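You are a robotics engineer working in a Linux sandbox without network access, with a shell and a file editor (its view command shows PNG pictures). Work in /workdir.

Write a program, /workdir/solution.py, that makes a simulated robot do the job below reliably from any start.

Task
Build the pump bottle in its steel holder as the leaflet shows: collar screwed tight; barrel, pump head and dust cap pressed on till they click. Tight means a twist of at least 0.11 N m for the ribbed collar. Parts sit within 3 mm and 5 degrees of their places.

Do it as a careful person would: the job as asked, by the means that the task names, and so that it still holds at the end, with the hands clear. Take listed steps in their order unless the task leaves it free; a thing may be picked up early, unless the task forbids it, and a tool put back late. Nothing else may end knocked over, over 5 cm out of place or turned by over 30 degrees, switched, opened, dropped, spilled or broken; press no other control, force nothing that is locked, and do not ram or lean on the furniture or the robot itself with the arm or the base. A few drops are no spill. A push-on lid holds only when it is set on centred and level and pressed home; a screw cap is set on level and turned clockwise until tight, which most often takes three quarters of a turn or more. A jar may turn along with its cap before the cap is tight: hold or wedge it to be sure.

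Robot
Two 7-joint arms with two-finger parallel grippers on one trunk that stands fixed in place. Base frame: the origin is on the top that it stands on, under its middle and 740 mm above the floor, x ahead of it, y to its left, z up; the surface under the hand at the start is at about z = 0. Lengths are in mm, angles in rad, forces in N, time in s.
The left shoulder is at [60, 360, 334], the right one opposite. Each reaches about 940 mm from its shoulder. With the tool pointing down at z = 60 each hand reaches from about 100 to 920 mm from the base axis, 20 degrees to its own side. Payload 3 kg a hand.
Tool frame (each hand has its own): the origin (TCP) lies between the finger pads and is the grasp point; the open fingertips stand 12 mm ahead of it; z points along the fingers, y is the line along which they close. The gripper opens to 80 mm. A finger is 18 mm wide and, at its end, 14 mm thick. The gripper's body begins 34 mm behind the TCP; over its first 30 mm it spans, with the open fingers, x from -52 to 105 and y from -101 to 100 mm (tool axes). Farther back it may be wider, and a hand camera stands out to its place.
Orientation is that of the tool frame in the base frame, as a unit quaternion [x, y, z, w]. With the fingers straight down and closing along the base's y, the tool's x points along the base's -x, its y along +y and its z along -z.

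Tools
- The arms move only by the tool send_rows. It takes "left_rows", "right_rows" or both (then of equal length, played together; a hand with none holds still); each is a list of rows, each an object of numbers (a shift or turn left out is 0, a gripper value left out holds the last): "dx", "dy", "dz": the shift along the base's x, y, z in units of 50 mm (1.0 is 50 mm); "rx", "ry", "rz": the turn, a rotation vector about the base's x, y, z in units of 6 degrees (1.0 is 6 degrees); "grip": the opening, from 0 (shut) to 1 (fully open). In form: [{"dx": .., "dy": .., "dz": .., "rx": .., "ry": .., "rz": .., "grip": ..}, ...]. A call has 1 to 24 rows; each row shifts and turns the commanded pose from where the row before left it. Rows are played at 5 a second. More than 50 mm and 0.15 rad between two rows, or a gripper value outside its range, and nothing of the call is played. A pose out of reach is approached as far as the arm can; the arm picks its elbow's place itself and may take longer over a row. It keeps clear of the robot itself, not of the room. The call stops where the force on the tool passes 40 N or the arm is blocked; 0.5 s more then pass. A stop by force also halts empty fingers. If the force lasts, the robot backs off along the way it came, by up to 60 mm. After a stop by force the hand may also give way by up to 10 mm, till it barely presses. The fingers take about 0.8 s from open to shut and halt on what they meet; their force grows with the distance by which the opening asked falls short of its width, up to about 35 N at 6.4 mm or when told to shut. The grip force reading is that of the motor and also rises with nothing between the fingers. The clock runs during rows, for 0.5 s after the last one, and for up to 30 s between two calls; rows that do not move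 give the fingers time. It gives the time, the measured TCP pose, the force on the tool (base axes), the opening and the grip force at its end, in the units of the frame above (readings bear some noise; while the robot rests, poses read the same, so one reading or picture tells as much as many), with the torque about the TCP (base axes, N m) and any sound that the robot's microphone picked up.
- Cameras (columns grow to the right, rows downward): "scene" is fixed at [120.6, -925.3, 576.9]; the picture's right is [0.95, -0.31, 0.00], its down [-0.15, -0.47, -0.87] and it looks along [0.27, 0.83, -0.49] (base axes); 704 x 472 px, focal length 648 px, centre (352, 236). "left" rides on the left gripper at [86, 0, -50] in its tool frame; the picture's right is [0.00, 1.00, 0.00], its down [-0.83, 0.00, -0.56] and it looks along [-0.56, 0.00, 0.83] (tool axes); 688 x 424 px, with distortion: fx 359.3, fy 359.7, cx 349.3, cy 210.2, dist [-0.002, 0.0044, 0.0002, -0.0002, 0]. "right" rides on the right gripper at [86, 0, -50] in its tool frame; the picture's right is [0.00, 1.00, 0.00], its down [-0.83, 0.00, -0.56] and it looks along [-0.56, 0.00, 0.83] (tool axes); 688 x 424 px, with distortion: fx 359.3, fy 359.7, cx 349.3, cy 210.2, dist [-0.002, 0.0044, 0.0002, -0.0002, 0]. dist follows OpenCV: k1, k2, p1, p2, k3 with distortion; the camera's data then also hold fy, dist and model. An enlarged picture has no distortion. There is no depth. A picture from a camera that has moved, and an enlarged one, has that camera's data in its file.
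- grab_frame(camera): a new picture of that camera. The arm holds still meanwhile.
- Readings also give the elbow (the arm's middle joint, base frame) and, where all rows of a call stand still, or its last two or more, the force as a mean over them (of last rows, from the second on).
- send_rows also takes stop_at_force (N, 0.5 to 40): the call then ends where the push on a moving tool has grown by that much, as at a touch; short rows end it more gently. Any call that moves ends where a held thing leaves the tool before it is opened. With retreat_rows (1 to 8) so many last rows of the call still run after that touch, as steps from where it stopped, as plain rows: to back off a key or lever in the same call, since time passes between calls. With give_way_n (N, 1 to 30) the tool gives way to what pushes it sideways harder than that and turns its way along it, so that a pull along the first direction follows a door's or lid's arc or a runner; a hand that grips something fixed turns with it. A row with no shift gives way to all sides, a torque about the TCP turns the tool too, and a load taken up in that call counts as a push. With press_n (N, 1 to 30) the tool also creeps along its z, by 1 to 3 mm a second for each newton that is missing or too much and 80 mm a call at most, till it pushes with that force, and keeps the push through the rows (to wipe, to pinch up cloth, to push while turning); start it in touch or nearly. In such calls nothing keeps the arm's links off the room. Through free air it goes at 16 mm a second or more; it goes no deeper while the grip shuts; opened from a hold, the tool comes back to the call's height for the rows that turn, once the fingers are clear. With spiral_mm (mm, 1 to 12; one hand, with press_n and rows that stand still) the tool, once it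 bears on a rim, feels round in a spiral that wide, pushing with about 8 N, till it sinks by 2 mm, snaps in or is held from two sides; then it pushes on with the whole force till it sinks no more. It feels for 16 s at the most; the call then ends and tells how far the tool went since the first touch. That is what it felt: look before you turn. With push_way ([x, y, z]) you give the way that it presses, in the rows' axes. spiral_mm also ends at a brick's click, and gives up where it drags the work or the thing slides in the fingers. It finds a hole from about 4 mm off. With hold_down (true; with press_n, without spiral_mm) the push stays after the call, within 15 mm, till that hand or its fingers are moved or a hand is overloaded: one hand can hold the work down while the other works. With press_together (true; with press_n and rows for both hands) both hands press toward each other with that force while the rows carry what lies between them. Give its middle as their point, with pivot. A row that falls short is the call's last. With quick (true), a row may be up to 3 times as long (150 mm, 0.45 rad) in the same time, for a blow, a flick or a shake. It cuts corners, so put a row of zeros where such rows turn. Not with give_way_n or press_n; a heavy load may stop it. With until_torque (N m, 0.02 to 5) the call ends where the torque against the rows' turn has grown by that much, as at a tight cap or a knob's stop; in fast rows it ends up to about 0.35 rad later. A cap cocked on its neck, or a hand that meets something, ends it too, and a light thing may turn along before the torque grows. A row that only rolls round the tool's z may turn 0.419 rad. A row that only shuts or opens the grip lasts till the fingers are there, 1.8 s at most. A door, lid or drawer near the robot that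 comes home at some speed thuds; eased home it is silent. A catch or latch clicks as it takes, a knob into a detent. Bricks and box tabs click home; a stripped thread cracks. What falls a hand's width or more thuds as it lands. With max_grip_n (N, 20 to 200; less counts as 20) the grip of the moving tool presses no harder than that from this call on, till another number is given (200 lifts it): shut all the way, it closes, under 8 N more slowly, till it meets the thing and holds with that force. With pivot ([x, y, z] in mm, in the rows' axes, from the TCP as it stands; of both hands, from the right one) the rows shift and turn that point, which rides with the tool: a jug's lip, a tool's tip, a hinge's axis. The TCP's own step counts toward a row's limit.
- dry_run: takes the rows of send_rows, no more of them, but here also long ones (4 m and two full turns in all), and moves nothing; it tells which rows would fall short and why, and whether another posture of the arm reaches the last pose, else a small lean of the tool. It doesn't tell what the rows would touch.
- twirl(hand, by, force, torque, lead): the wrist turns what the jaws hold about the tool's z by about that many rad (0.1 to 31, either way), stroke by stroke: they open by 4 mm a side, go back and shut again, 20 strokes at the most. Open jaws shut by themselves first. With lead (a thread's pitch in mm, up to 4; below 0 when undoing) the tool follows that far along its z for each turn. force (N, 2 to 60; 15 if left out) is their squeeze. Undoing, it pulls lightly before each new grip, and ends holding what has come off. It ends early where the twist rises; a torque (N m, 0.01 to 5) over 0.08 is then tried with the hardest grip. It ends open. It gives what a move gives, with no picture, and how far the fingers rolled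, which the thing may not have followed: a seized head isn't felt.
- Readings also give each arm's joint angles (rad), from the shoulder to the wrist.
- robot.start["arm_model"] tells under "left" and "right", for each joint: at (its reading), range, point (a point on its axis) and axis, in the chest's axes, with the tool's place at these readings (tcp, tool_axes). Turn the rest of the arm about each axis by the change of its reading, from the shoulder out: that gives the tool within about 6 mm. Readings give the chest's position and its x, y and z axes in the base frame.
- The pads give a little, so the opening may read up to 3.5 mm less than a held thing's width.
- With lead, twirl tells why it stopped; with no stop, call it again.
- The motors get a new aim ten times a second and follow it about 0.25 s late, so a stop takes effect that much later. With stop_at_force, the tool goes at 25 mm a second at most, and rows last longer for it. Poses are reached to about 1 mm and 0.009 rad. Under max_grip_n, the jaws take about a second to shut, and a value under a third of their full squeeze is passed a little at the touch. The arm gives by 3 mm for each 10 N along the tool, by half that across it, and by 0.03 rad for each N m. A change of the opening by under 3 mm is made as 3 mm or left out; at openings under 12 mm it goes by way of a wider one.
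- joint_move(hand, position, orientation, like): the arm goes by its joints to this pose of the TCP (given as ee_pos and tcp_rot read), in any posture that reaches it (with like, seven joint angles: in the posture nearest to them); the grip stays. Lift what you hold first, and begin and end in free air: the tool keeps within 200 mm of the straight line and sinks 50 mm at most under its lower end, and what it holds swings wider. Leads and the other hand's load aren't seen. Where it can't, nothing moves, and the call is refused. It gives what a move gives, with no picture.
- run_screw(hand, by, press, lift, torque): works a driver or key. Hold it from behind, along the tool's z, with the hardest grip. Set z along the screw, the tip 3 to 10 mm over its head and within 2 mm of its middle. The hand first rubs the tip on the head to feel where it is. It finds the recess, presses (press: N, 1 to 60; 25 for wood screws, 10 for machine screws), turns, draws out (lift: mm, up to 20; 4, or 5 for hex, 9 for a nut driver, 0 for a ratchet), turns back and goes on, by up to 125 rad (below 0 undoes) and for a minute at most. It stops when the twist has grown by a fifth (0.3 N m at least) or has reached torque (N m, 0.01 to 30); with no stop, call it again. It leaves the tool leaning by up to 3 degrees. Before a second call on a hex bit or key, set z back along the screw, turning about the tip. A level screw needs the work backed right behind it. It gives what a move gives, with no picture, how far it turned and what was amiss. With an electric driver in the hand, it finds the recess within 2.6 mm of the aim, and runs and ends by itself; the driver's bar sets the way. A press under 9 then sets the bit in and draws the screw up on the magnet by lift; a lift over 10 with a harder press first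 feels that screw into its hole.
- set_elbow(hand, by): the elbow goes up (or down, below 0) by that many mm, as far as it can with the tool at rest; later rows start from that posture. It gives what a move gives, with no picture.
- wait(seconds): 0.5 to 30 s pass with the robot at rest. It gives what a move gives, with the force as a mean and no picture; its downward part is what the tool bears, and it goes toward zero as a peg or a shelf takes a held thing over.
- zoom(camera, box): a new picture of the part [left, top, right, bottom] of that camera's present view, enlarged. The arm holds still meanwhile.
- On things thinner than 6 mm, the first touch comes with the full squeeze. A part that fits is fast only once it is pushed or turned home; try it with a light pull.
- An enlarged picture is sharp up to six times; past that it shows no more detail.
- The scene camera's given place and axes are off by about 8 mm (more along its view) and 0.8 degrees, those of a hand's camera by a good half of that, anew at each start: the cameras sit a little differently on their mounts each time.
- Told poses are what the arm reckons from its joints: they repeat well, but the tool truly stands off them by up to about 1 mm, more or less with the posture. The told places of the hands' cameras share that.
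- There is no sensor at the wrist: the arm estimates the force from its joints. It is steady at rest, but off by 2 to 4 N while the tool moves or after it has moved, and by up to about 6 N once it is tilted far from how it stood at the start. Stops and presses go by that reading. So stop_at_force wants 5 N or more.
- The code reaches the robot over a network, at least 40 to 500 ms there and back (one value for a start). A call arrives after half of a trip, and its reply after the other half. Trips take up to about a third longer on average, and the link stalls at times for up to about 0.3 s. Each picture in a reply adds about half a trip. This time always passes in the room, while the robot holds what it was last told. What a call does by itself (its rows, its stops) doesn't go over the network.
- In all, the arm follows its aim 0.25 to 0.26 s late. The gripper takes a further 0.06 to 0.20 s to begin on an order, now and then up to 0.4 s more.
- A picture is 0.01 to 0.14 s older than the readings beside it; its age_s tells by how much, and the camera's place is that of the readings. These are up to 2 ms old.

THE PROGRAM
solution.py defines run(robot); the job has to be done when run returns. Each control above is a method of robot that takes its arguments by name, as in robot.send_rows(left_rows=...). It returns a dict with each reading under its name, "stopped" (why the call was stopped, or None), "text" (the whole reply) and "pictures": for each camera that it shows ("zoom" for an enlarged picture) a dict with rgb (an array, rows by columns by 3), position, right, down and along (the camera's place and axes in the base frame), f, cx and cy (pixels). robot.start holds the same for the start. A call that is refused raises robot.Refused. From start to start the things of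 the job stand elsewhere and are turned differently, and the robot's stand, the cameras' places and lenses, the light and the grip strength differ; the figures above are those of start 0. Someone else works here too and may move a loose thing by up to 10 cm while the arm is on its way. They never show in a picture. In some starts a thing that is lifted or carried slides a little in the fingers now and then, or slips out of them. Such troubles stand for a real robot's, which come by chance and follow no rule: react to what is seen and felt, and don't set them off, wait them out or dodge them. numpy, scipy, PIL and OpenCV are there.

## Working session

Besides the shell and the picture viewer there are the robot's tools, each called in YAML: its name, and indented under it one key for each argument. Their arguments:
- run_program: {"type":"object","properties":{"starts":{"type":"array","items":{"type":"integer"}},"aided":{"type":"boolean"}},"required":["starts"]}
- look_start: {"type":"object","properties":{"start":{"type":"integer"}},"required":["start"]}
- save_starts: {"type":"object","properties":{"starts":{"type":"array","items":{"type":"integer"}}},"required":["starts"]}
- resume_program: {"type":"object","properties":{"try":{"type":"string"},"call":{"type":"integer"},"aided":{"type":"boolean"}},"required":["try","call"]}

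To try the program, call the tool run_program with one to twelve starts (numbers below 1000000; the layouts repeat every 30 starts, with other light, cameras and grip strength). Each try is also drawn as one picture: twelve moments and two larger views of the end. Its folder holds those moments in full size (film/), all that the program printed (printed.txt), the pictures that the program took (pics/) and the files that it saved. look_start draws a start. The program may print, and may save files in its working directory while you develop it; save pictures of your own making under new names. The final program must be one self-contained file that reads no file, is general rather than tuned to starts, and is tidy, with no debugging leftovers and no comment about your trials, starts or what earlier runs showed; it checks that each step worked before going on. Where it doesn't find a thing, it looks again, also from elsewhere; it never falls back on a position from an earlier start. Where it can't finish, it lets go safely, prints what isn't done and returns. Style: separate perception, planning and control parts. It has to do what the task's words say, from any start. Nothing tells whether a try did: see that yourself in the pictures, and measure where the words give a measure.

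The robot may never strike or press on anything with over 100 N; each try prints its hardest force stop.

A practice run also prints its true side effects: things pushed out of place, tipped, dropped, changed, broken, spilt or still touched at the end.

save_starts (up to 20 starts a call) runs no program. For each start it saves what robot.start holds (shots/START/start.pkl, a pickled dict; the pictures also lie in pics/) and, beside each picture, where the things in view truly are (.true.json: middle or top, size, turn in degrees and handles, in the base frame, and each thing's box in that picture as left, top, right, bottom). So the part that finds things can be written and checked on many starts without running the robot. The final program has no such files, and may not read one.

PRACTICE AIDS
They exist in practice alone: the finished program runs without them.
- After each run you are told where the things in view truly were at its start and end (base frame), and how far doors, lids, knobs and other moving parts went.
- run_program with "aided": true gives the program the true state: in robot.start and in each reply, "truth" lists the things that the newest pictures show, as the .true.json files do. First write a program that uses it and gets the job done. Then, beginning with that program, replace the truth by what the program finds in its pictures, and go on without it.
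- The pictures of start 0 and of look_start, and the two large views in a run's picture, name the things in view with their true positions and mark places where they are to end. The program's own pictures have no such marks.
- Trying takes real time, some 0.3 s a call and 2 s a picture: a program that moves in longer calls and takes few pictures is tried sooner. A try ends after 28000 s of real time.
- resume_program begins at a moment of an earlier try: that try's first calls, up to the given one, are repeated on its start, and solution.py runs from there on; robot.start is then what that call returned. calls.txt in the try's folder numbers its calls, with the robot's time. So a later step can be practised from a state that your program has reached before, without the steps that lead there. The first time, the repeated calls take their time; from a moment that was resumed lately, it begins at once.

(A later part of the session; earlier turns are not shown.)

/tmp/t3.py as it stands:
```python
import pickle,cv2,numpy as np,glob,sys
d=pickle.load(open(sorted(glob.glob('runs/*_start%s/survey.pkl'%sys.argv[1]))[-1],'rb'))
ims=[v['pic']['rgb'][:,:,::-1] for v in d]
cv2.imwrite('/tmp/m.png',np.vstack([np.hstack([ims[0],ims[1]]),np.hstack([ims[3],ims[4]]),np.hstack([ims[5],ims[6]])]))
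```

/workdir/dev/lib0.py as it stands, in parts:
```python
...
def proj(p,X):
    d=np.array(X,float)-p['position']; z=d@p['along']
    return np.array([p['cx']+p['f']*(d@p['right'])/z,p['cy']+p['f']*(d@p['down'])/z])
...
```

run_program:
  starts: [30,32,33,35,37,39,41,43,48,50,55,56]
  aided: true

```text
start 30: the program ran to its end; ended at 24 s after 15 calls; force stops 0; side effects: none; picture: runs/024_start30/film.png
truly, at the start (base frame, mm): steel bottle holder middle [380.0, -191.0, 18.0], turned 132.0 degrees; bottle foot middle [365.0, -76.0, 24.0], turned -77.0 degrees; piston middle [274.0, -106.0, 16.0], turned -143.0 degrees; pump middle [277.0, -199.0, 32.0], turned 29.0 degrees; frosted barrel middle [479.0, -172.0, 29.0], turned -118.0 degrees; ribbed collar middle [377.0, -400.0, 21.0], turned 16.0 degrees; pump head middle [493.0, -341.0, 22.0], turned 38.0 degrees; dust cap middle [450.0, -416.0, 27.0], turned 78.0 degrees; pump bottle leaflet middle [629.0, -220.0, 133.0], turned -90.0 degrees; pump kit board middle [387.0, -220.0, 12.0], turned -90.0 degrees
truly, at the end (base frame, mm): steel bottle holder middle [380.0, -191.0, 18.0], turned 132.0 degrees; bottle foot middle [365.0, -76.0, 24.0], turned -77.0 degrees; piston middle [274.0, -106.0, 16.0], turned -143.0 degrees; pump middle [277.0, -199.0, 32.0], turned 29.0 degrees; frosted barrel middle [479.0, -172.0, 29.0], turned -118.0 degrees; ribbed collar middle [377.0, -400.0, 21.0], turned 16.0 degrees; pump head middle [493.0, -341.0, 22.0], turned 38.0 degrees; dust cap middle [450.0, -416.0, 27.0], turned 78.0 degrees; pump bottle leaflet middle [629.0, -220.0, 133.0], turned -90.0 degrees; pump kit board middle [387.0, -220.0, 12.0], turned -90.0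 degrees

start 32: the program ran to its end; ended at 19 s after 15 calls; force stops 0; side effects: none; picture: runs/024_start32/film.png
truly, at the start (base frame, mm): steel bottle holder middle [323.0, -107.0, 18.0], turned 178.0 degrees; bottle foot middle [375.0, 6.0, 24.0], turned -111.0 degrees; piston middle [246.0, 28.0, 14.0], turned -123.0 degrees; pump middle [368.0, -278.0, 32.0], turned 100.0 degrees; frosted barrel middle [488.0, -112.0, 29.0], turned 177.0 degrees; ribbed collar middle [296.0, -315.0, 21.0], turned -101.0 degrees; pump head middle [500.0, -245.0, 22.0], turned 75.0 degrees; dust cap middle [375.0, -210.0, 27.0], turned 13.0 degrees; pump bottle leaflet middle [629.0, -120.0, 133.0], turned -90.0 degrees; pump kit board middle [387.0, -120.0, 12.0], turned -90.0 degrees
truly, at the end (base frame, mm): steel bottle holder middle [323.0, -107.0, 18.0], turned 178.0 degrees; bottle foot middle [375.0, 6.0, 24.0], turned -111.0 degrees; piston middle [246.0, 28.0, 14.0], turned -123.0 degrees; pump middle [368.0, -278.0, 32.0], turned 100.0 degrees; frosted barrel middle [488.0, -112.0, 29.0], turned 177.0 degrees; ribbed collar middle [296.0, -315.0, 21.0], turned -101.0 degrees; pump head middle [500.0, -245.0, 22.0], turned 75.0 degrees; dust cap middle [375.0, -210.0, 27.0], turned 13.0 degrees; pump bottle leaflet middle [629.0, -120.0, 133.0], turned -90.0 degrees; pump kit board middle [387.0, -120.0, 12.0], turned -90.0 degrees

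start 33: the program ran to its end; ended at 20 s after 15 calls; force stops 0; side effects: none; picture: runs/024_start33/film.png
truly, at the start (base frame, mm): steel bottle holder middle [363.0, -269.0, 18.0], turned 92.0 degrees; bottle foot middle [313.0, -96.0, 24.0], turned -112.0 degrees; piston middle [274.0, -272.0, 16.0], turned -63.0 degrees; pump middle [381.0, -85.0, 32.0], turned 98.0 degrees; frosted barrel middle [483.0, -269.0, 29.0], turned 40.0 degrees; ribbed collar middle [302.0, -166.0, 21.0], turned -81.0 degrees; pump head middle [411.0, -373.0, 22.0], turned -38.0 degrees; dust cap middle [326.0, -382.0, 27.0], turned -107.0 degrees; pump bottle leaflet middle [629.0, -220.0, 133.0], turned -90.0 degrees; pump kit board middle [387.0, -220.0, 12.0], turned -90.0 degrees
truly, at the end (base frame, mm): steel bottle holder middle [363.0, -269.0, 18.0], turned 92.0 degrees; bottle foot middle [313.0, -96.0, 24.0], turned -112.0 degrees; piston middle [274.0, -272.0, 16.0], turned -63.0 degrees; pump middle [381.0, -85.0, 32.0], turned 98.0 degrees; frosted barrel middle [483.0, -269.0, 29.0], turned 40.0 degrees; ribbed collar middle [302.0, -166.0, 21.0], turned -81.0 degrees; pump head middle [411.0, -373.0, 22.0], turned -38.0 degrees; dust cap middle [326.0, -382.0, 27.0], turned -107.0 degrees; pump bottle leaflet middle [629.0, -220.0, 133.0], turned -90.0 degrees; pump kit board middle [387.0, -220.0, 12.0], turned -90.0 degrees

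start 35: the program ran to its end; ended at 23 s after 15 calls; force stops 0; side effects: none; picture: runs/024_start35/film.png
truly, at the start (base frame, mm): steel bottle holder middle [278.0, -15.0, 18.0], turned -180.0 degrees; bottle foot middle [249.0, -168.0, 24.0], turned 82.0 degrees; piston middle [171.0, -23.0, 16.0], turned 6.0 degrees; pump middle [317.0, -278.0, 32.0], turned -85.0 degrees; frosted barrel middle [334.0, -138.0, 29.0], turned -56.0 degrees; ribbed collar middle [187.0, -119.0, 21.0], turned -89.0 degrees; pump head middle [379.0, 12.0, 22.0], turned 74.0 degrees; dust cap middle [379.0, -267.0, 27.0], turned 140.0 degrees; pump bottle leaflet middle [529.0, -70.0, 133.0], turned -90.0 degrees; pump kit board middle [287.0, -70.0, 12.0], turned -90.0 degrees
truly, at the end (base frame, mm): steel bottle holder middle [278.0, -15.0, 18.0], turned -180.0 degrees; bottle foot middle [249.0, -168.0, 24.0], turned 82.0 degrees; piston middle [171.0, -23.0, 16.0], turned 6.0 degrees; pump middle [317.0, -278.0, 32.0], turned -85.0 degrees; frosted barrel middle [334.0, -138.0, 29.0], turned -56.0 degrees; ribbed collar middle [187.0, -119.0, 21.0], turned -89.0 degrees; pump head middle [379.0, 12.0, 22.0], turned 74.0 degrees; dust cap middle [379.0, -267.0, 27.0], turned 140.0 degrees; pump bottle leaflet middle [529.0, -70.0, 133.0], turned -90.0 degrees; pump kit board middle [287.0, -70.0, 12.0], turned -90.0 degrees

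start 37: the program ran to its end; ended at 19 s after 15 calls; force stops 0; side effects: none; picture: runs/024_start37/film.png
truly, at the start (base frame, mm): steel bottle holder middle [289.0, -202.0, 18.0], turned 112.0 degrees; bottle foot middle [373.0, -100.0, 24.0], turned 7.0 degrees; piston middle [435.0, 114.0, 7.0], turned -125.0 degrees; pump middle [350.0, -363.0, 32.0], turned -169.0 degrees; frosted barrel middle [437.0, -70.0, 54.0], turned -90.0 degrees; ribbed collar middle [311.0, -422.0, 21.0], turned 63.0 degrees; pump head middle [461.0, -266.0, 22.0], turned 81.0 degrees; dust cap middle [289.0, -310.0, 27.0], turned 19.0 degrees; pump bottle leaflet middle [629.0, -220.0, 133.0], turned -90.0 degrees; pump kit board middle [387.0, -220.0, 12.0], turned -90.0 degrees
truly, at the end (base frame, mm): steel bottle holder middle [289.0, -202.0, 18.0], turned 112.0 degrees; bottle foot middle [373.0, -100.0, 24.0], turned 7.0 degrees; pump middle [350.0, -363.0, 32.0], turned -169.0 degrees; frosted barrel middle [437.0, -70.0, 54.0], turned -90.0 degrees; ribbed collar middle [311.0, -422.0, 21.0], turned 63.0 degrees; pump head middle [461.0, -266.0, 22.0], turned 81.0 degrees; dust cap middle [289.0, -310.0, 27.0], turned 19.0 degrees; pump bottle leaflet middle [629.0, -220.0, 133.0], turned -90.0 degrees; pump kit board middle [387.0, -220.0, 12.0], turned -90.0 degrees

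start 39: the program ran to its end; ended at 18 s after 15 calls; force stops 0; side effects: none; picture: runs/024_start39/film.png
truly, at the start (base frame, mm): steel bottle holder middle [326.0, -225.0, 18.0], turned 144.0 degrees; bottle foot middle [313.0, -75.0, 24.0], turned 10.0 degrees; piston middle [320.0, 24.0, 16.0], turned 37.0 degrees; pump middle [283.0, -417.0, 32.0], turned 129.0 degrees; frosted barrel middle [402.0, -84.0, 29.0], turned -157.0 degrees; ribbed collar middle [366.0, -426.0, 21.0], turned -131.0 degrees; pump head middle [463.0, -218.0, 22.0], turned -47.0 degrees; dust cap middle [374.0, -317.0, 27.0], turned 13.0 degrees; pump bottle leaflet middle [635.0, -217.0, 133.0], turned -90.0 degrees; pump kit board middle [387.0, -220.0, 12.0], turned -90.0 degrees
truly, at the end (base frame, mm): steel bottle holder middle [326.0, -225.0, 18.0], turned 144.0 degrees; bottle foot middle [313.0, -75.0, 24.0], turned 10.0 degrees; piston middle [320.0, 24.0, 16.0], turned 37.0 degrees; pump middle [283.0, -417.0, 32.0], turned 129.0 degrees; frosted barrel middle [402.0, -84.0, 29.0], turned -157.0 degrees; ribbed collar middle [366.0, -426.0, 21.0], turned -131.0 degrees; pump head middle [463.0, -218.0, 22.0], turned -47.0 degrees; dust cap middle [374.0, -317.0, 27.0], turned 13.0 degrees; pump bottle leaflet middle [635.0, -217.0, 133.0], turned -90.0 degrees; pump kit board middle [387.0, -220.0, 12.0], turned -90.0 degrees

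start 41: the program ran to its end; ended at 24 s after 15 calls; force stops 0; side effects: none; picture: runs/024_start41/film.png
truly, at the start (base frame, mm): steel bottle holder middle [283.0, -242.0, 18.0], turned -164.0 degrees; bottle foot middle [324.0, -49.0, 24.0], turned -91.0 degrees; piston middle [204.0, -140.0, 16.0], turned 166.0 degrees; pump middle [327.0, -118.0, 32.0], turned -89.0 degrees; frosted barrel middle [403.0, -203.0, 29.0], turned -10.0 degrees; ribbed collar middle [243.0, -423.0, 21.0], turned -55.0 degrees; pump head middle [447.0, -251.0, 22.0], turned -83.0 degrees; dust cap middle [415.0, -417.0, 27.0], turned -37.0 degrees; pump bottle leaflet middle [579.0, -220.0, 133.0], turned -90.0 degrees; pump kit board middle [337.0, -220.0, 12.0], turned -90.0 degrees
truly, at the end (base frame, mm): steel bottle holder middle [283.0, -242.0, 18.0], turned -164.0 degrees; bottle foot middle [324.0, -49.0, 24.0], turned -91.0 degrees; piston middle [204.0, -140.0, 16.0], turned 166.0 degrees; pump middle [327.0, -118.0, 32.0], turned -89.0 degrees; frosted barrel middle [403.0, -203.0, 29.0], turned -10.0 degrees; ribbed collar middle [243.0, -423.0, 21.0], turned -55.0 degrees; pump head middle [447.0, -251.0, 22.0], turned -83.0 degrees; dust cap middle [415.0, -417.0, 27.0], turned -37.0 degrees; pump bottle leaflet middle [579.0, -220.0, 133.0], turned -90.0 degrees; pump kit board middle [337.0, -220.0, 12.0], turned -90.0 degrees

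start 43: the program ran to its end; ended at 21 s after 15 calls; force stops 0; side effects: none; picture: runs/024_start43/film.png
truly, at the start (base frame, mm): steel bottle holder middle [282.0, -297.0, 18.0], turned 82.0 degrees; bottle foot middle [374.0, -107.0, 24.0], turned 150.0 degrees; piston middle [420.0, 55.0, 16.0], turned -55.0 degrees; pump middle [427.0, -409.0, 32.0], turned -102.0 degrees; frosted barrel middle [445.0, -109.0, 29.0], turned -100.0 degrees; ribbed collar middle [347.0, -425.0, 21.0], turned -90.0 degrees; pump head middle [416.0, -300.0, 22.0], turned -32.0 degrees; dust cap middle [279.0, -413.0, 27.0], turned -68.0 degrees; pump bottle leaflet middle [633.0, -239.0, 133.0], turned -89.0 degrees; pump kit board middle [387.0, -220.0, 12.0], turned -90.0 degrees
truly, at the end (base frame, mm): steel bottle holder middle [282.0, -297.0, 18.0], turned 82.0 degrees; bottle foot middle [374.0, -107.0, 24.0], turned 150.0 degrees; piston middle [420.0, 55.0, 16.0], turned -55.0 degrees; pump middle [427.0, -409.0, 32.0], turned -102.0 degrees; frosted barrel middle [445.0, -109.0, 29.0], turned -100.0 degrees; ribbed collar middle [347.0, -425.0, 21.0], turned -90.0 degrees; pump head middle [416.0, -300.0, 22.0], turned -32.0 degrees; dust cap middle [279.0, -413.0, 27.0], turned -68.0 degrees; pump bottle leaflet middle [633.0, -239.0, 133.0], turned -89.0 degrees; pump kit board middle [387.0, -220.0, 12.0], turned -90.0 degrees

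start 48: the program ran to its end; ended at 20 s after 15 calls; force stops 0; side effects: none; picture: runs/024_start48/film.png
truly, at the start (base frame, mm): steel bottle holder middle [377.0, -140.0, 18.0], turned 73.0 degrees; bottle foot middle [327.0, -40.0, 24.0], turned -90.0 degrees; piston middle [248.0, -193.0, 15.0], turned -174.0 degrees; pump middle [291.0, 11.0, 32.0], turned 151.0 degrees; frosted barrel middle [412.0, -50.0, 29.0], turned 168.0 degrees; ribbed collar middle [352.0, -339.0, 21.0], turned -96.0 degrees; pump head middle [493.0, -19.0, 22.0], turned -26.0 degrees; dust cap middle [487.0, -348.0, 27.0], turned 82.0 degrees; pump bottle leaflet middle [629.0, -170.0, 133.0], turned -90.0 degrees; pump kit board middle [387.0, -170.0, 12.0], turned -90.0 degrees
truly, at the end (base frame, mm): steel bottle holder middle [377.0, -140.0, 18.0], turned 73.0 degrees; bottle foot middle [327.0, -40.0, 24.0], turned -90.0 degrees; piston middle [248.0, -193.0, 15.0], turned -174.0 degrees; pump middle [291.0, 11.0, 32.0], turned 151.0 degrees; frosted barrel middle [412.0, -50.0, 29.0], turned 168.0 degrees; ribbed collar middle [352.0, -339.0, 21.0], turned -96.0 degrees; pump head middle [493.0, -19.0, 22.0], turned -26.0 degrees; dust cap middle [487.0, -348.0, 27.0], turned 82.0 degrees; pump bottle leaflet middle [629.0, -170.0, 133.0], turned -90.0 degrees; pump kit board middle [387.0, -170.0, 12.0], turned -90.0 degrees

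start 50: the program ran to its end; ended at 20 s after 15 calls; force stops 0; side effects: none; picture: runs/024_start50/film.png
truly, at the start (base frame, mm): steel bottle holder middle [233.0, -206.0, 18.0], turned 41.0 degrees; bottle foot middle [254.0, -101.0, 24.0], turned -105.0 degrees; piston middle [267.0, 45.0, 16.0], turned 149.0 degrees; pump middle [234.0, -345.0, 32.0], turned -74.0 degrees; frosted barrel middle [356.0, -30.0, 29.0], turned 66.0 degrees; ribbed collar middle [328.0, -327.0, 21.0], turned 127.0 degrees; pump head middle [416.0, -247.0, 22.0], turned 44.0 degrees; dust cap middle [392.0, -375.0, 27.0], turned -90.0 degrees; pump bottle leaflet middle [581.0, -210.0, 133.0], turned -90.0 degrees; pump kit board middle [337.0, -170.0, 12.0], turned -90.0 degrees
truly, at the end (base frame, mm): steel bottle holder middle [233.0, -206.0, 18.0], turned 41.0 degrees; bottle foot middle [254.0, -101.0, 24.0], turned -105.0 degrees; piston middle [267.0, 45.0, 16.0], turned 149.0 degrees; pump middle [234.0, -345.0, 32.0], turned -74.0 degrees; frosted barrel middle [356.0, -30.0, 29.0], turned 66.0 degrees; ribbed collar middle [328.0, -327.0, 21.0], turned 127.0 degrees; pump head middle [416.0, -247.0, 22.0], turned 44.0 degrees; dust cap middle [392.0, -375.0, 27.0], turned -90.0 degrees; pump bottle leaflet middle [581.0, -210.0, 133.0], turned -90.0 degrees; pump kit board middle [337.0, -170.0, 12.0], turned -90.0 degrees

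start 55: the program ran to its end; ended at 19 s after 15 calls; force stops 0; side effects: none; picture: runs/024_start55/film.png
truly, at the start (base frame, mm): steel bottle holder middle [310.0, -282.0, 18.0], turned 5.0 degrees; bottle foot middle [404.0, -115.0, 24.0], turned 35.0 degrees; piston middle [297.0, -35.0, 14.0], turned 173.0 degrees; pump middle [284.0, -403.0, 32.0], turned 123.0 degrees; frosted barrel middle [481.0, -334.0, 29.0], turned -156.0 degrees; ribbed collar middle [376.0, -374.0, 21.0], turned 76.0 degrees; pump head middle [464.0, -432.0, 22.0], turned -78.0 degrees; dust cap middle [419.0, -525.0, 27.0], turned 18.0 degrees; pump kit board middle [383.0, -320.0, 12.0], turned -90.0 degrees; pump bottle leaflet middle [629.0, -320.0, 133.0], turned -90.0 degrees
truly, at the end (base frame, mm): steel bottle holder middle [310.0, -282.0, 18.0], turned 5.0 degrees; bottle foot middle [404.0, -115.0, 24.0], turned 35.0 degrees; piston middle [297.0, -35.0, 14.0], turned 173.0 degrees; pump middle [284.0, -403.0, 32.0], turned 123.0 degrees; frosted barrel middle [481.0, -334.0, 29.0], turned -156.0 degrees; ribbed collar middle [376.0, -374.0, 21.0], turned 76.0 degrees; pump head middle [464.0, -432.0, 22.0], turned -78.0 degrees; dust cap middle [419.0, -525.0, 27.0], turned 18.0 degrees; pump bottle leaflet middle [629.0, -320.0, 133.0], turned -90.0 degrees; pump kit board middle [383.0, -320.0, 12.0], turned -90.0 degrees

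start 56: the program ran to its end; ended at 24 s after 15 calls; force stops 0; side effects: none; picture: runs/024_start56/film.png
truly, at the start (base frame, mm): steel bottle holder middle [267.0, -105.0, 18.0], turned -6.0 degrees; bottle foot middle [197.0, 3.0, 24.0], turned 166.0 degrees; piston middle [162.0, -156.0, 16.0], turned 65.0 degrees; pump middle [195.0, -252.0, 32.0], turned -57.0 degrees; frosted barrel middle [345.0, 19.0, 29.0], turned -165.0 degrees; ribbed collar middle [279.0, -196.0, 21.0], turned 147.0 degrees; pump head middle [398.0, -251.0, 22.0], turned -28.0 degrees; dust cap middle [180.0, -319.0, 27.0], turned -167.0 degrees; pump bottle leaflet middle [531.0, -161.0, 133.0], turned -90.0 degrees; pump kit board middle [284.0, -121.0, 12.0], turned -90.0 degrees
truly, at the end (base frame, mm): steel bottle holder middle [267.0, -105.0, 18.0], turned -6.0 degrees; bottle foot middle [197.0, 3.0, 24.0], turned 166.0 degrees; piston middle [162.0, -156.0, 16.0], turned 65.0 degrees; pump middle [195.0, -252.0, 32.0], turned -57.0 degrees; frosted barrel middle [345.0, 19.0, 29.0], turned -165.0 degrees; ribbed collar middle [279.0, -196.0, 21.0], turned 147.0 degrees; pump head middle [398.0, -251.0, 22.0], turned -28.0 degrees; dust cap middle [180.0, -319.0, 27.0], turned -167.0 degrees; pump bottle leaflet middle [531.0, -161.0, 133.0], turned -90.0 degrees; pump kit board middle [284.0, -121.0, 12.0], turned -90.0 degrees
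```

```bash
cd /workdir; sed -i 's/glob.glob(\(.*\))\[-1\]/sorted(glob.glob(\1))[-1]/' /tmp/t3.py; python3 /tmp/t3.py 32
```

```text
(no output)
```

View /tmp/m.png

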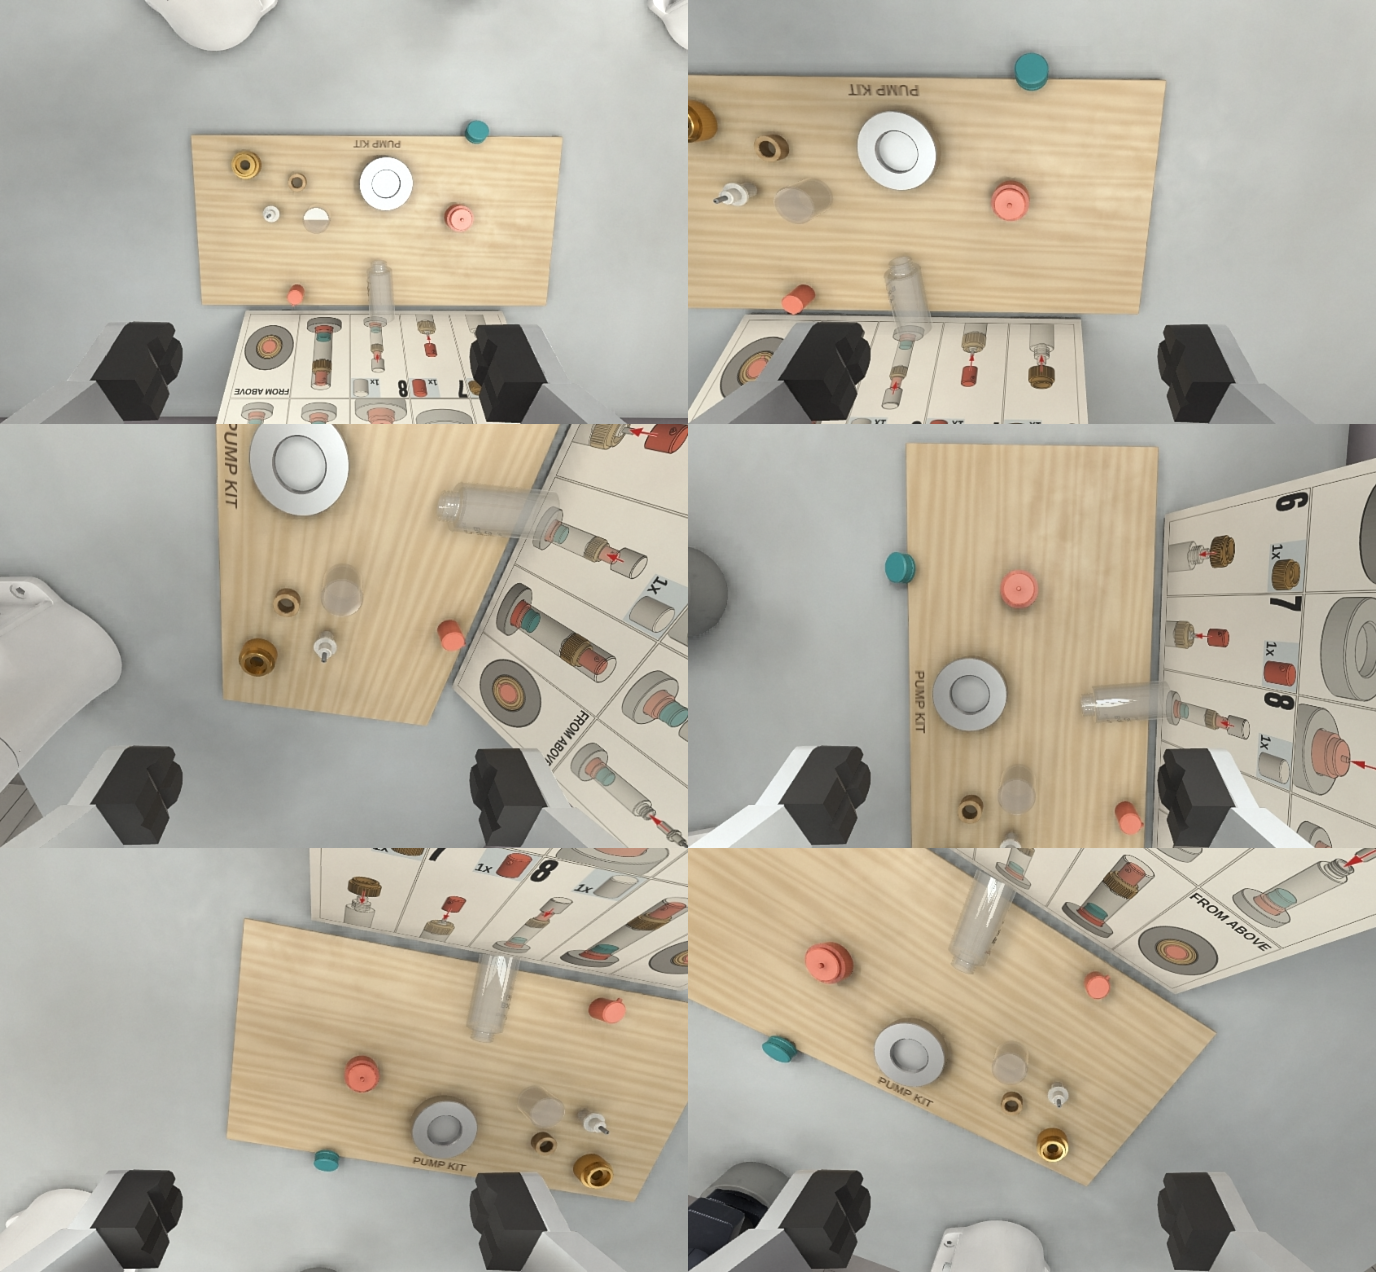

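```bash
mkdir -p /workdir/src; cd /workdir; cat > src/00_parts.py <<'EOF'
"""Builds the pump bottle in its steel holder.

The file has four parts: the kit (what the parts look like and how they go together),
perception, planning and control. Lengths are in mm and forces in N. Every part is a solid
of revolution, so its pose is the middle of its base and the direction of its axis.
"""
from dataclasses import dataclass, field
from functools import cached_property
from itertools import combinations

import cv2
import numpy as np
from scipy.optimize import least_squares
from scipy.spatial.transform import Rotation

X, Y, UP = np.eye(3)
BOARD_TOP = 9.0


def unit(v):
    v = np.asarray(v, float)
    return v / np.maximum(np.linalg.norm(v, axis=-1, keepdims=True), 1e-9)


def heading(angle):
    """The level unit vector that points the given number of degrees to the left of ahead."""
    return np.array([np.cos(np.radians(angle)), np.sin(np.radians(angle)), 0.0])


def bearing(v):
    return float(np.degrees(np.arctan2(v[1], v[0])))


def wrap(angle):
    return (angle + 180.0) % 360.0 - 180.0


def level_distance(a, b):
    return float(np.hypot(a[0] - b[0], a[1] - b[1]))


# ======================================================================================
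# The kit
# ======================================================================================

@dataclass(frozen=True)
class Kind:
    name: str
    profile: tuple          # half section as (radius, height) corners
    tint: tuple             # (log red/green, log blue/green) against a neutral grey
    clear: bool = False     # whether one can see through it
    seat: float = 0.0       # height of its base over the holder's base once it is in place
    hold: float = 0.0       # height of the grasp point over its base
    width: float = 0.0      # its width between the pads
    rest: float = 0.0       # how far over its seat it stands before it is pressed or screwed

    @cached_property
    def height(self):
        return max(h for _, h in self.profile)

    @cached_property
    def radius(self):
        return max(r for r, _ in self.profile)


GREY, SALMON, TEAL, GOLD, BROWN = (0, 0), (0.5, -0.1), (-0.75, 0.0), (0.33, -0.95), (0.26, -0.45)

HOLDER = Kind("holder", ((0, 0), (40, 0), (40, 17), (39, 18), (22, 18), (20.7, 16.7), (20.7, 10),
                         (0, 10)), GREY)
RING = Kind("ring", ((8, 0), (14, 0), (14, 14), (8, 14)), BROWN)
FOOT = Kind("foot", ((0, 0), (20, 0), (20, 18.5), (16.3, 18.5), (16.3, 23.3), (15.1, 24.5),
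                     (2.5, 24.5), (2.5, 29), (0, 29)), SALMON, seat=10, hold=23, width=40)
PISTON = Kind("piston", ((0, 6), (3, 6), (3, 1.2), (4.2, 0), (15.8, 0), (15.8, 13), (14.3, 14.5),
                         (0, 14.5)), TEAL, seat=34, hold=15, width=31.6)
BARREL = Kind("barrel", ((16.5, 0), (20, 0), (20, 76), (11, 76), (11, 90), (8, 90), (8, 74),
                         (16.5, 74)), GREY, clear=True, seat=28, hold=78, width=40, rest=4.5)
PUMP = Kind("pump", ((0, 0), (7.65, 0), (7.65, 20), (12, 20), (12, 22.5), (6.5, 22.5), (6.5, 34),
                     (2.5, 34), (2.5, 46), (0, 46)), GREY, seat=98, hold=37, width=13)
COLLAR = Kind("collar", ((13, 0), (20, 0), (20, 18), (16.5, 18), (16.5, 24), (13, 24), (13, 16.5),
                         (7.5, 16.5), (7.5, 14.5), (13, 14.5)), GOLD, seat=106, hold=17, width=40,
              rest=4.5)
HEAD = Kind("head", ((0, 16), (2.7, 16), (2.7, 0), (12, 0), (12, 24.5), (10.5, 26), (0, 26)),
            SALMON, seat=128, hold=22, width=24, rest=5.5)
CAP = Kind("cap", ((16.7, 0), (20, 0), (20, 36), (0, 36), (0, 34), (16.7, 34)), GREY, clear=True,
           seat=124, hold=33, width=40, rest=1.0)

STEPS = (FOOT, PISTON, BARREL, PUMP, COLLAR, HEAD, CAP)


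@dataclass
class Thing:
    """A part at a pose, with the score (0 to 1) by which the pictures support it."""
    kind: Kind
    base: np.ndarray
    axis: np.ndarray = field(default_factory=UP.copy)
    score: float = 0.0

    def at(self, height):
        return self.base + height * self.axis

    @property
    def middle(self):
        return self.at(self.kind.height / 2)

    @property
    def lean(self):
        return float(np.degrees(np.arccos(np.clip(self.axis[2], -1, 1))))


EOF
cat dev/ba.py | head -60
cat > /tmp/t4.py <<'EOF'
import pickle,cv2,numpy as np,glob,sys
sys.path.insert(0,'dev'); from lib0 import proj
np.set_printoptions(precision=2,suppress=True,linewidth=200)
for f in sorted(glob.glob('runs/024*/survey.pkl')):
    d=pickle.load(open(f,'rb')); T={t['name']:t for v in d for t in v['truth']}
    def tint(c): c=np.log(c+2.); return np.stack([c[...,0]-c[...,1],c[...,2]-c[...,1]],-1)
    p=d[0]['pic']; im=p['rgb'].astype(float); g=np.median(tint(im[:300]).reshape(-1,2),0)
    out=[f[14:16],'g',g]
    for n in ['pump kit board','bottle foot','piston','ribbed collar','pump head','dust cap','frosted barrel','pump','steel bottle holder']:
        vs=[]
        for v in d[1:]:
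            p=v['pic']; u=proj(p,T[n]['centre']).round().astype(int); k=60 if 'board' in n else 4 if n=='pump' else 8
            if k<u[0]<688-k and k<u[1]<300: vs.append(np.median(tint(p['rgb'][u[1]-k:u[1]+k,u[0]-k:u[0]+k].astype(float)).reshape(-1,2),0)-g)
        out+=[n.split()[-1][:4],np.median(vs,0) if vs else None]
    print(*out)
print({k:(v if k!='rgb' else '') for k,v in p.items()})
EOF
python3 /tmp/t4.py
```

```text
import pickle,numpy as np,cv2,sys,time
from scipy.spatial.transform import Rotation as Rot
from scipy.optimize import least_squares
np.set_printoptions(precision=2,suppress=True,linewidth=200)
V=[]
sift=cv2.SIFT_create(contrastThreshold=0.02,enable_precise_upscale=True)
for k in range(16):
    p=pickle.load(open(f'v{k:02d}.pkl','rb'))['pictures']['left']; st=pickle.load(open(f'v{k:02d}_state.pkl','rb'))
    g=cv2.cvtColor(p['rgb'],cv2.COLOR_RGB2GRAY); kp,de=sift.detectAndCompute(g,None)
    uv=np.array([q.pt for q in kp])
    Km=np.array([[p['f'],0,p['cx']],[0,p['fy'],p['cy']],[0,0,1]])
    n=cv2.undistortPoints(uv[:,None]+float(sys.argv[1]),Km,np.array(p['dist']))[:,0]
    Rc=np.array([p['right'],p['down'],p['along']]).T; U,_,Vt=np.linalg.svd(Rc); Rc=U@Vt
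    V.append(dict(n=np.c_[n,np.ones(len(n))],de=de,Rc=Rc,pc=p['position'],pt=np.array(st['left_ee_pos']),Rt=Rot.from_quat(st['left_tcp_rot']).as_matrix()))
M=[]
bf=cv2.BFMatcher()
for i in range(16):
    for j in range(i):
        m=[(a.queryIdx,a.trainIdx) for a,b in bf.knnMatch(V[i]['de'],V[j]['de'],k=2) if a.distance<0.7*b.distance]
        if not m: continue
        m=np.array(m); a=V[i]['n'][m[:,0]]; b=V[j]['n'][m[:,1]]
        da=a@V[i]['Rc'].T; db=b@V[j]['Rc'].T; t=V[i]['pc']-V[j]['pc']
        nn=np.cross(da,db); gap=(nn@t)/np.linalg.norm(nn,axis=1)
        la=np.einsum('ij,ij->i',np.cross(-t,db),nn)/np.einsum('ij,ij->i',nn,nn); X=V[i]['pc']+da*la[:,None]
        ok=(np.abs(gap)<12)&(la>150)&(la<900)&(X[:,2]>-20)&(X[:,2]<280)&(X[:,0]>150)
        if ok.sum()>3: M.append((i,j,a[ok],b[ok]))
print(sum(len(m[2]) for m in M),'matches',len(M))
def epi(C):
    r=[]
    for i,j,a,b in M:
        da=a@C[i][0].T; db=b@C[j][0].T; t=C[i][1]-C[j][1]
        e=np.einsum('ij,ij->i',np.cross(t,da),db)
        ga=(np.cross(db,t)@C[i][0])[:,:2]; gb=(np.cross(t,da)@C[j][0])[:,:2]
        r.append(360*e/np.sqrt((ga**2).sum(1)+(gb**2).sum(1)))
    return np.concatenate(r)
Rm=np.mean([v['Rt'].T@v['Rc'] for v in V],0); U,_,Vt=np.linalg.svd(Rm); Rm=U@Vt
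pm=np.mean([v['Rt'].T@(v['pc']-v['pt']) for v in V],0); print(pm)
for mode in('cam','tcp'):
    def cams(x):
        C=[]
        for k,v in enumerate(V):
            pc=v['pc'] if mode=='cam' else v['pt']+v['Rc']@Rm.T@pm
            Rc=v['Rc']@Rot.from_rotvec(np.radians(x[3:6])).as_matrix(); pc=pc+v['Rc']@Rm.T@x[:3]
            if len(x)>6:
                y=x[6+6*k:12+6*k]; Rc=Rot.from_rotvec(np.radians(y[3:])).as_matrix()@Rc; pc=pc+y[:3]
            C.append((Rc,pc))
        return C
    s=least_squares(lambda x:epi(cams(x)),np.zeros(6),loss='soft_l1',f_scale=0.3); s=least_squares(lambda x:epi(cams(x)),s.x,loss='cauchy',f_scale=0.3)
    print(mode,s.x,np.median(np.abs(s.fun)))
    s=least_squares(lambda x:np.r_[epi(cams(x)),0.2*x[6:]/np.tile([.5,.5,.5,.1,.1,.1],16)],np.r_[s.x,np.zeros(96)],loss='cauchy',f_scale=0.3,max_nfev=15)
    print(mode,s.x[:6],np.median(np.abs(s.fun[:-96])),s.x[6:].reshape(-1,6).std(0)); 
    if mode=='cam': print(s.x[6:].reshape(-1,6))
30 g [ 0.   -0.05] boar [ 0.11 -0.18] foot [ 0.4 -0.1] pist [-0.54  0.03] coll [ 0.28 -0.58] head [ 0.5  -0.15] cap [ 0.09 -0.1 ] barr [ 0.05 -0.06] pump [ 0.03 -0.03] hold [0.   0.02]
32 g [-0.01 -0.03] boar [ 0.12 -0.18] foot [ 0.43 -0.1 ] pist [-0.67  0.02] coll [ 0.23 -0.53] head [ 0.49 -0.14] cap [ 0.09 -0.11] barr [ 0.06 -0.07] pump [ 0.03 -0.04] hold [0.01 0.  ]
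33 g [-0.01 -0.01] boar [ 0.12 -0.19] foot [ 0.52 -0.14] pist [-0.62  0.03] coll [ 0.23 -0.47] head [ 0.61 -0.25] cap [ 0.12 -0.14] barr [ 0.06 -0.07] pump [ 0.04 -0.05] hold [ 0.02 -0.01]
35 g [ 0.03 -0.04] boar [ 0.11 -0.18] foot [ 0.5  -0.15] pist [-0.58  0.04] coll [ 0.21 -0.4 ] head [ 0.44 -0.12] cap [ 0.09 -0.1 ] barr [ 0.04 -0.06] pump [ 0.03 -0.04] hold [-0.    0.01]
37 g [-0.04  0.02] boar [ 0.13 -0.2 ] foot [ 0.45 -0.13] pist [-0.54  0.04] coll [ 0.26 -0.56] head [ 0.52 -0.16] cap [ 0.09 -0.1 ] barr [ 0.09 -0.12] pump [ 0.04 -0.05] hold [ 0.02 -0.02]
39 g [0.   0.03] boar [ 0.13 -0.19] foot [ 0.48 -0.12] pist [-0.56  0.04] coll [ 0.35 -0.79] head [ 0.55 -0.17] cap [ 0.1  -0.12] barr [ 0.05 -0.06] pump [ 0.05 -0.05] hold [ 0.02 -0.03]
41 g [ 0.01 -0.04] boar [ 0.11 -0.18] foot [ 0.46 -0.12] pist [-0.61  0.04] coll [ 0.25 -0.56] head [ 0.49 -0.14] cap [ 0.09 -0.11] barr [ 0.05 -0.06] pump [ 0.04 -0.05] hold [0.   0.01]
43 g [ 0.01 -0.05] boar [ 0.12 -0.19] foot [ 0.46 -0.11] pist [-0.5   0.03] coll [ 0.31 -0.67] head [ 0.54 -0.21] cap [ 0.09 -0.11] barr [ 0.05 -0.07] pump [ 0.04 -0.06] hold [0.   0.01]
48 g [ 0.   -0.03] boar [ 0.11 -0.18] foot [ 0.47 -0.12] pist [-0.69  0.03] coll [ 0.28 -0.6 ] head [ 0.47 -0.13] cap [ 0.1  -0.13] barr [ 0.05 -0.06] pump [ 0.06 -0.07] hold [-0.01  0.02]
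50 g [ 0.02 -0.02] boar [ 0.12 -0.19] foot [ 0.49 -0.13] pist [-0.56  0.03] coll [ 0.26 -0.54] head [ 0.5  -0.17] cap [ 0.1  -0.11] barr [ 0.05 -0.06] pump [ 0.03 -0.04] hold [ 0.01 -0.  ]
55 g [-0.05  0.02] boar [ 0.13 -0.2 ] foot [ 0.51 -0.13] pist [-0.68  0.03] coll [ 0.23 -0.49] head [ 0.56 -0.18] cap [ 0.1  -0.12] barr [ 0.06 -0.07] pump [ 0.04 -0.05] hold [ 0.02 -0.02]
56 g [ 0.01 -0.03] boar [ 0.11 -0.18] foot [ 0.43 -0.1 ] pist [-0.63  0.04] coll [ 0.24 -0.52] head [ 0.53 -0.17] cap [ 0.09 -0.1 ] barr [ 0.05 -0.06] pump [ 0.03 -0.04] hold [-0.01  0.01]
{'position': array([ 436.6, -143.3,  401. ]), 'right': array([ 0.5 , -0.87, -0.  ]), 'down': array([-0.79, -0.46,  0.4 ]), 'along': array([-0.35, -0.2 , -0.91]), 'f': 359.3, 'cx': 349.3, 'cy': 210.2, 'fy': 359.7, 'dist': array([-0.,  0.,  0., -0.,  0.]), 'model': 'radial', 'age_s': 0.097, 'rgb': ''}
```

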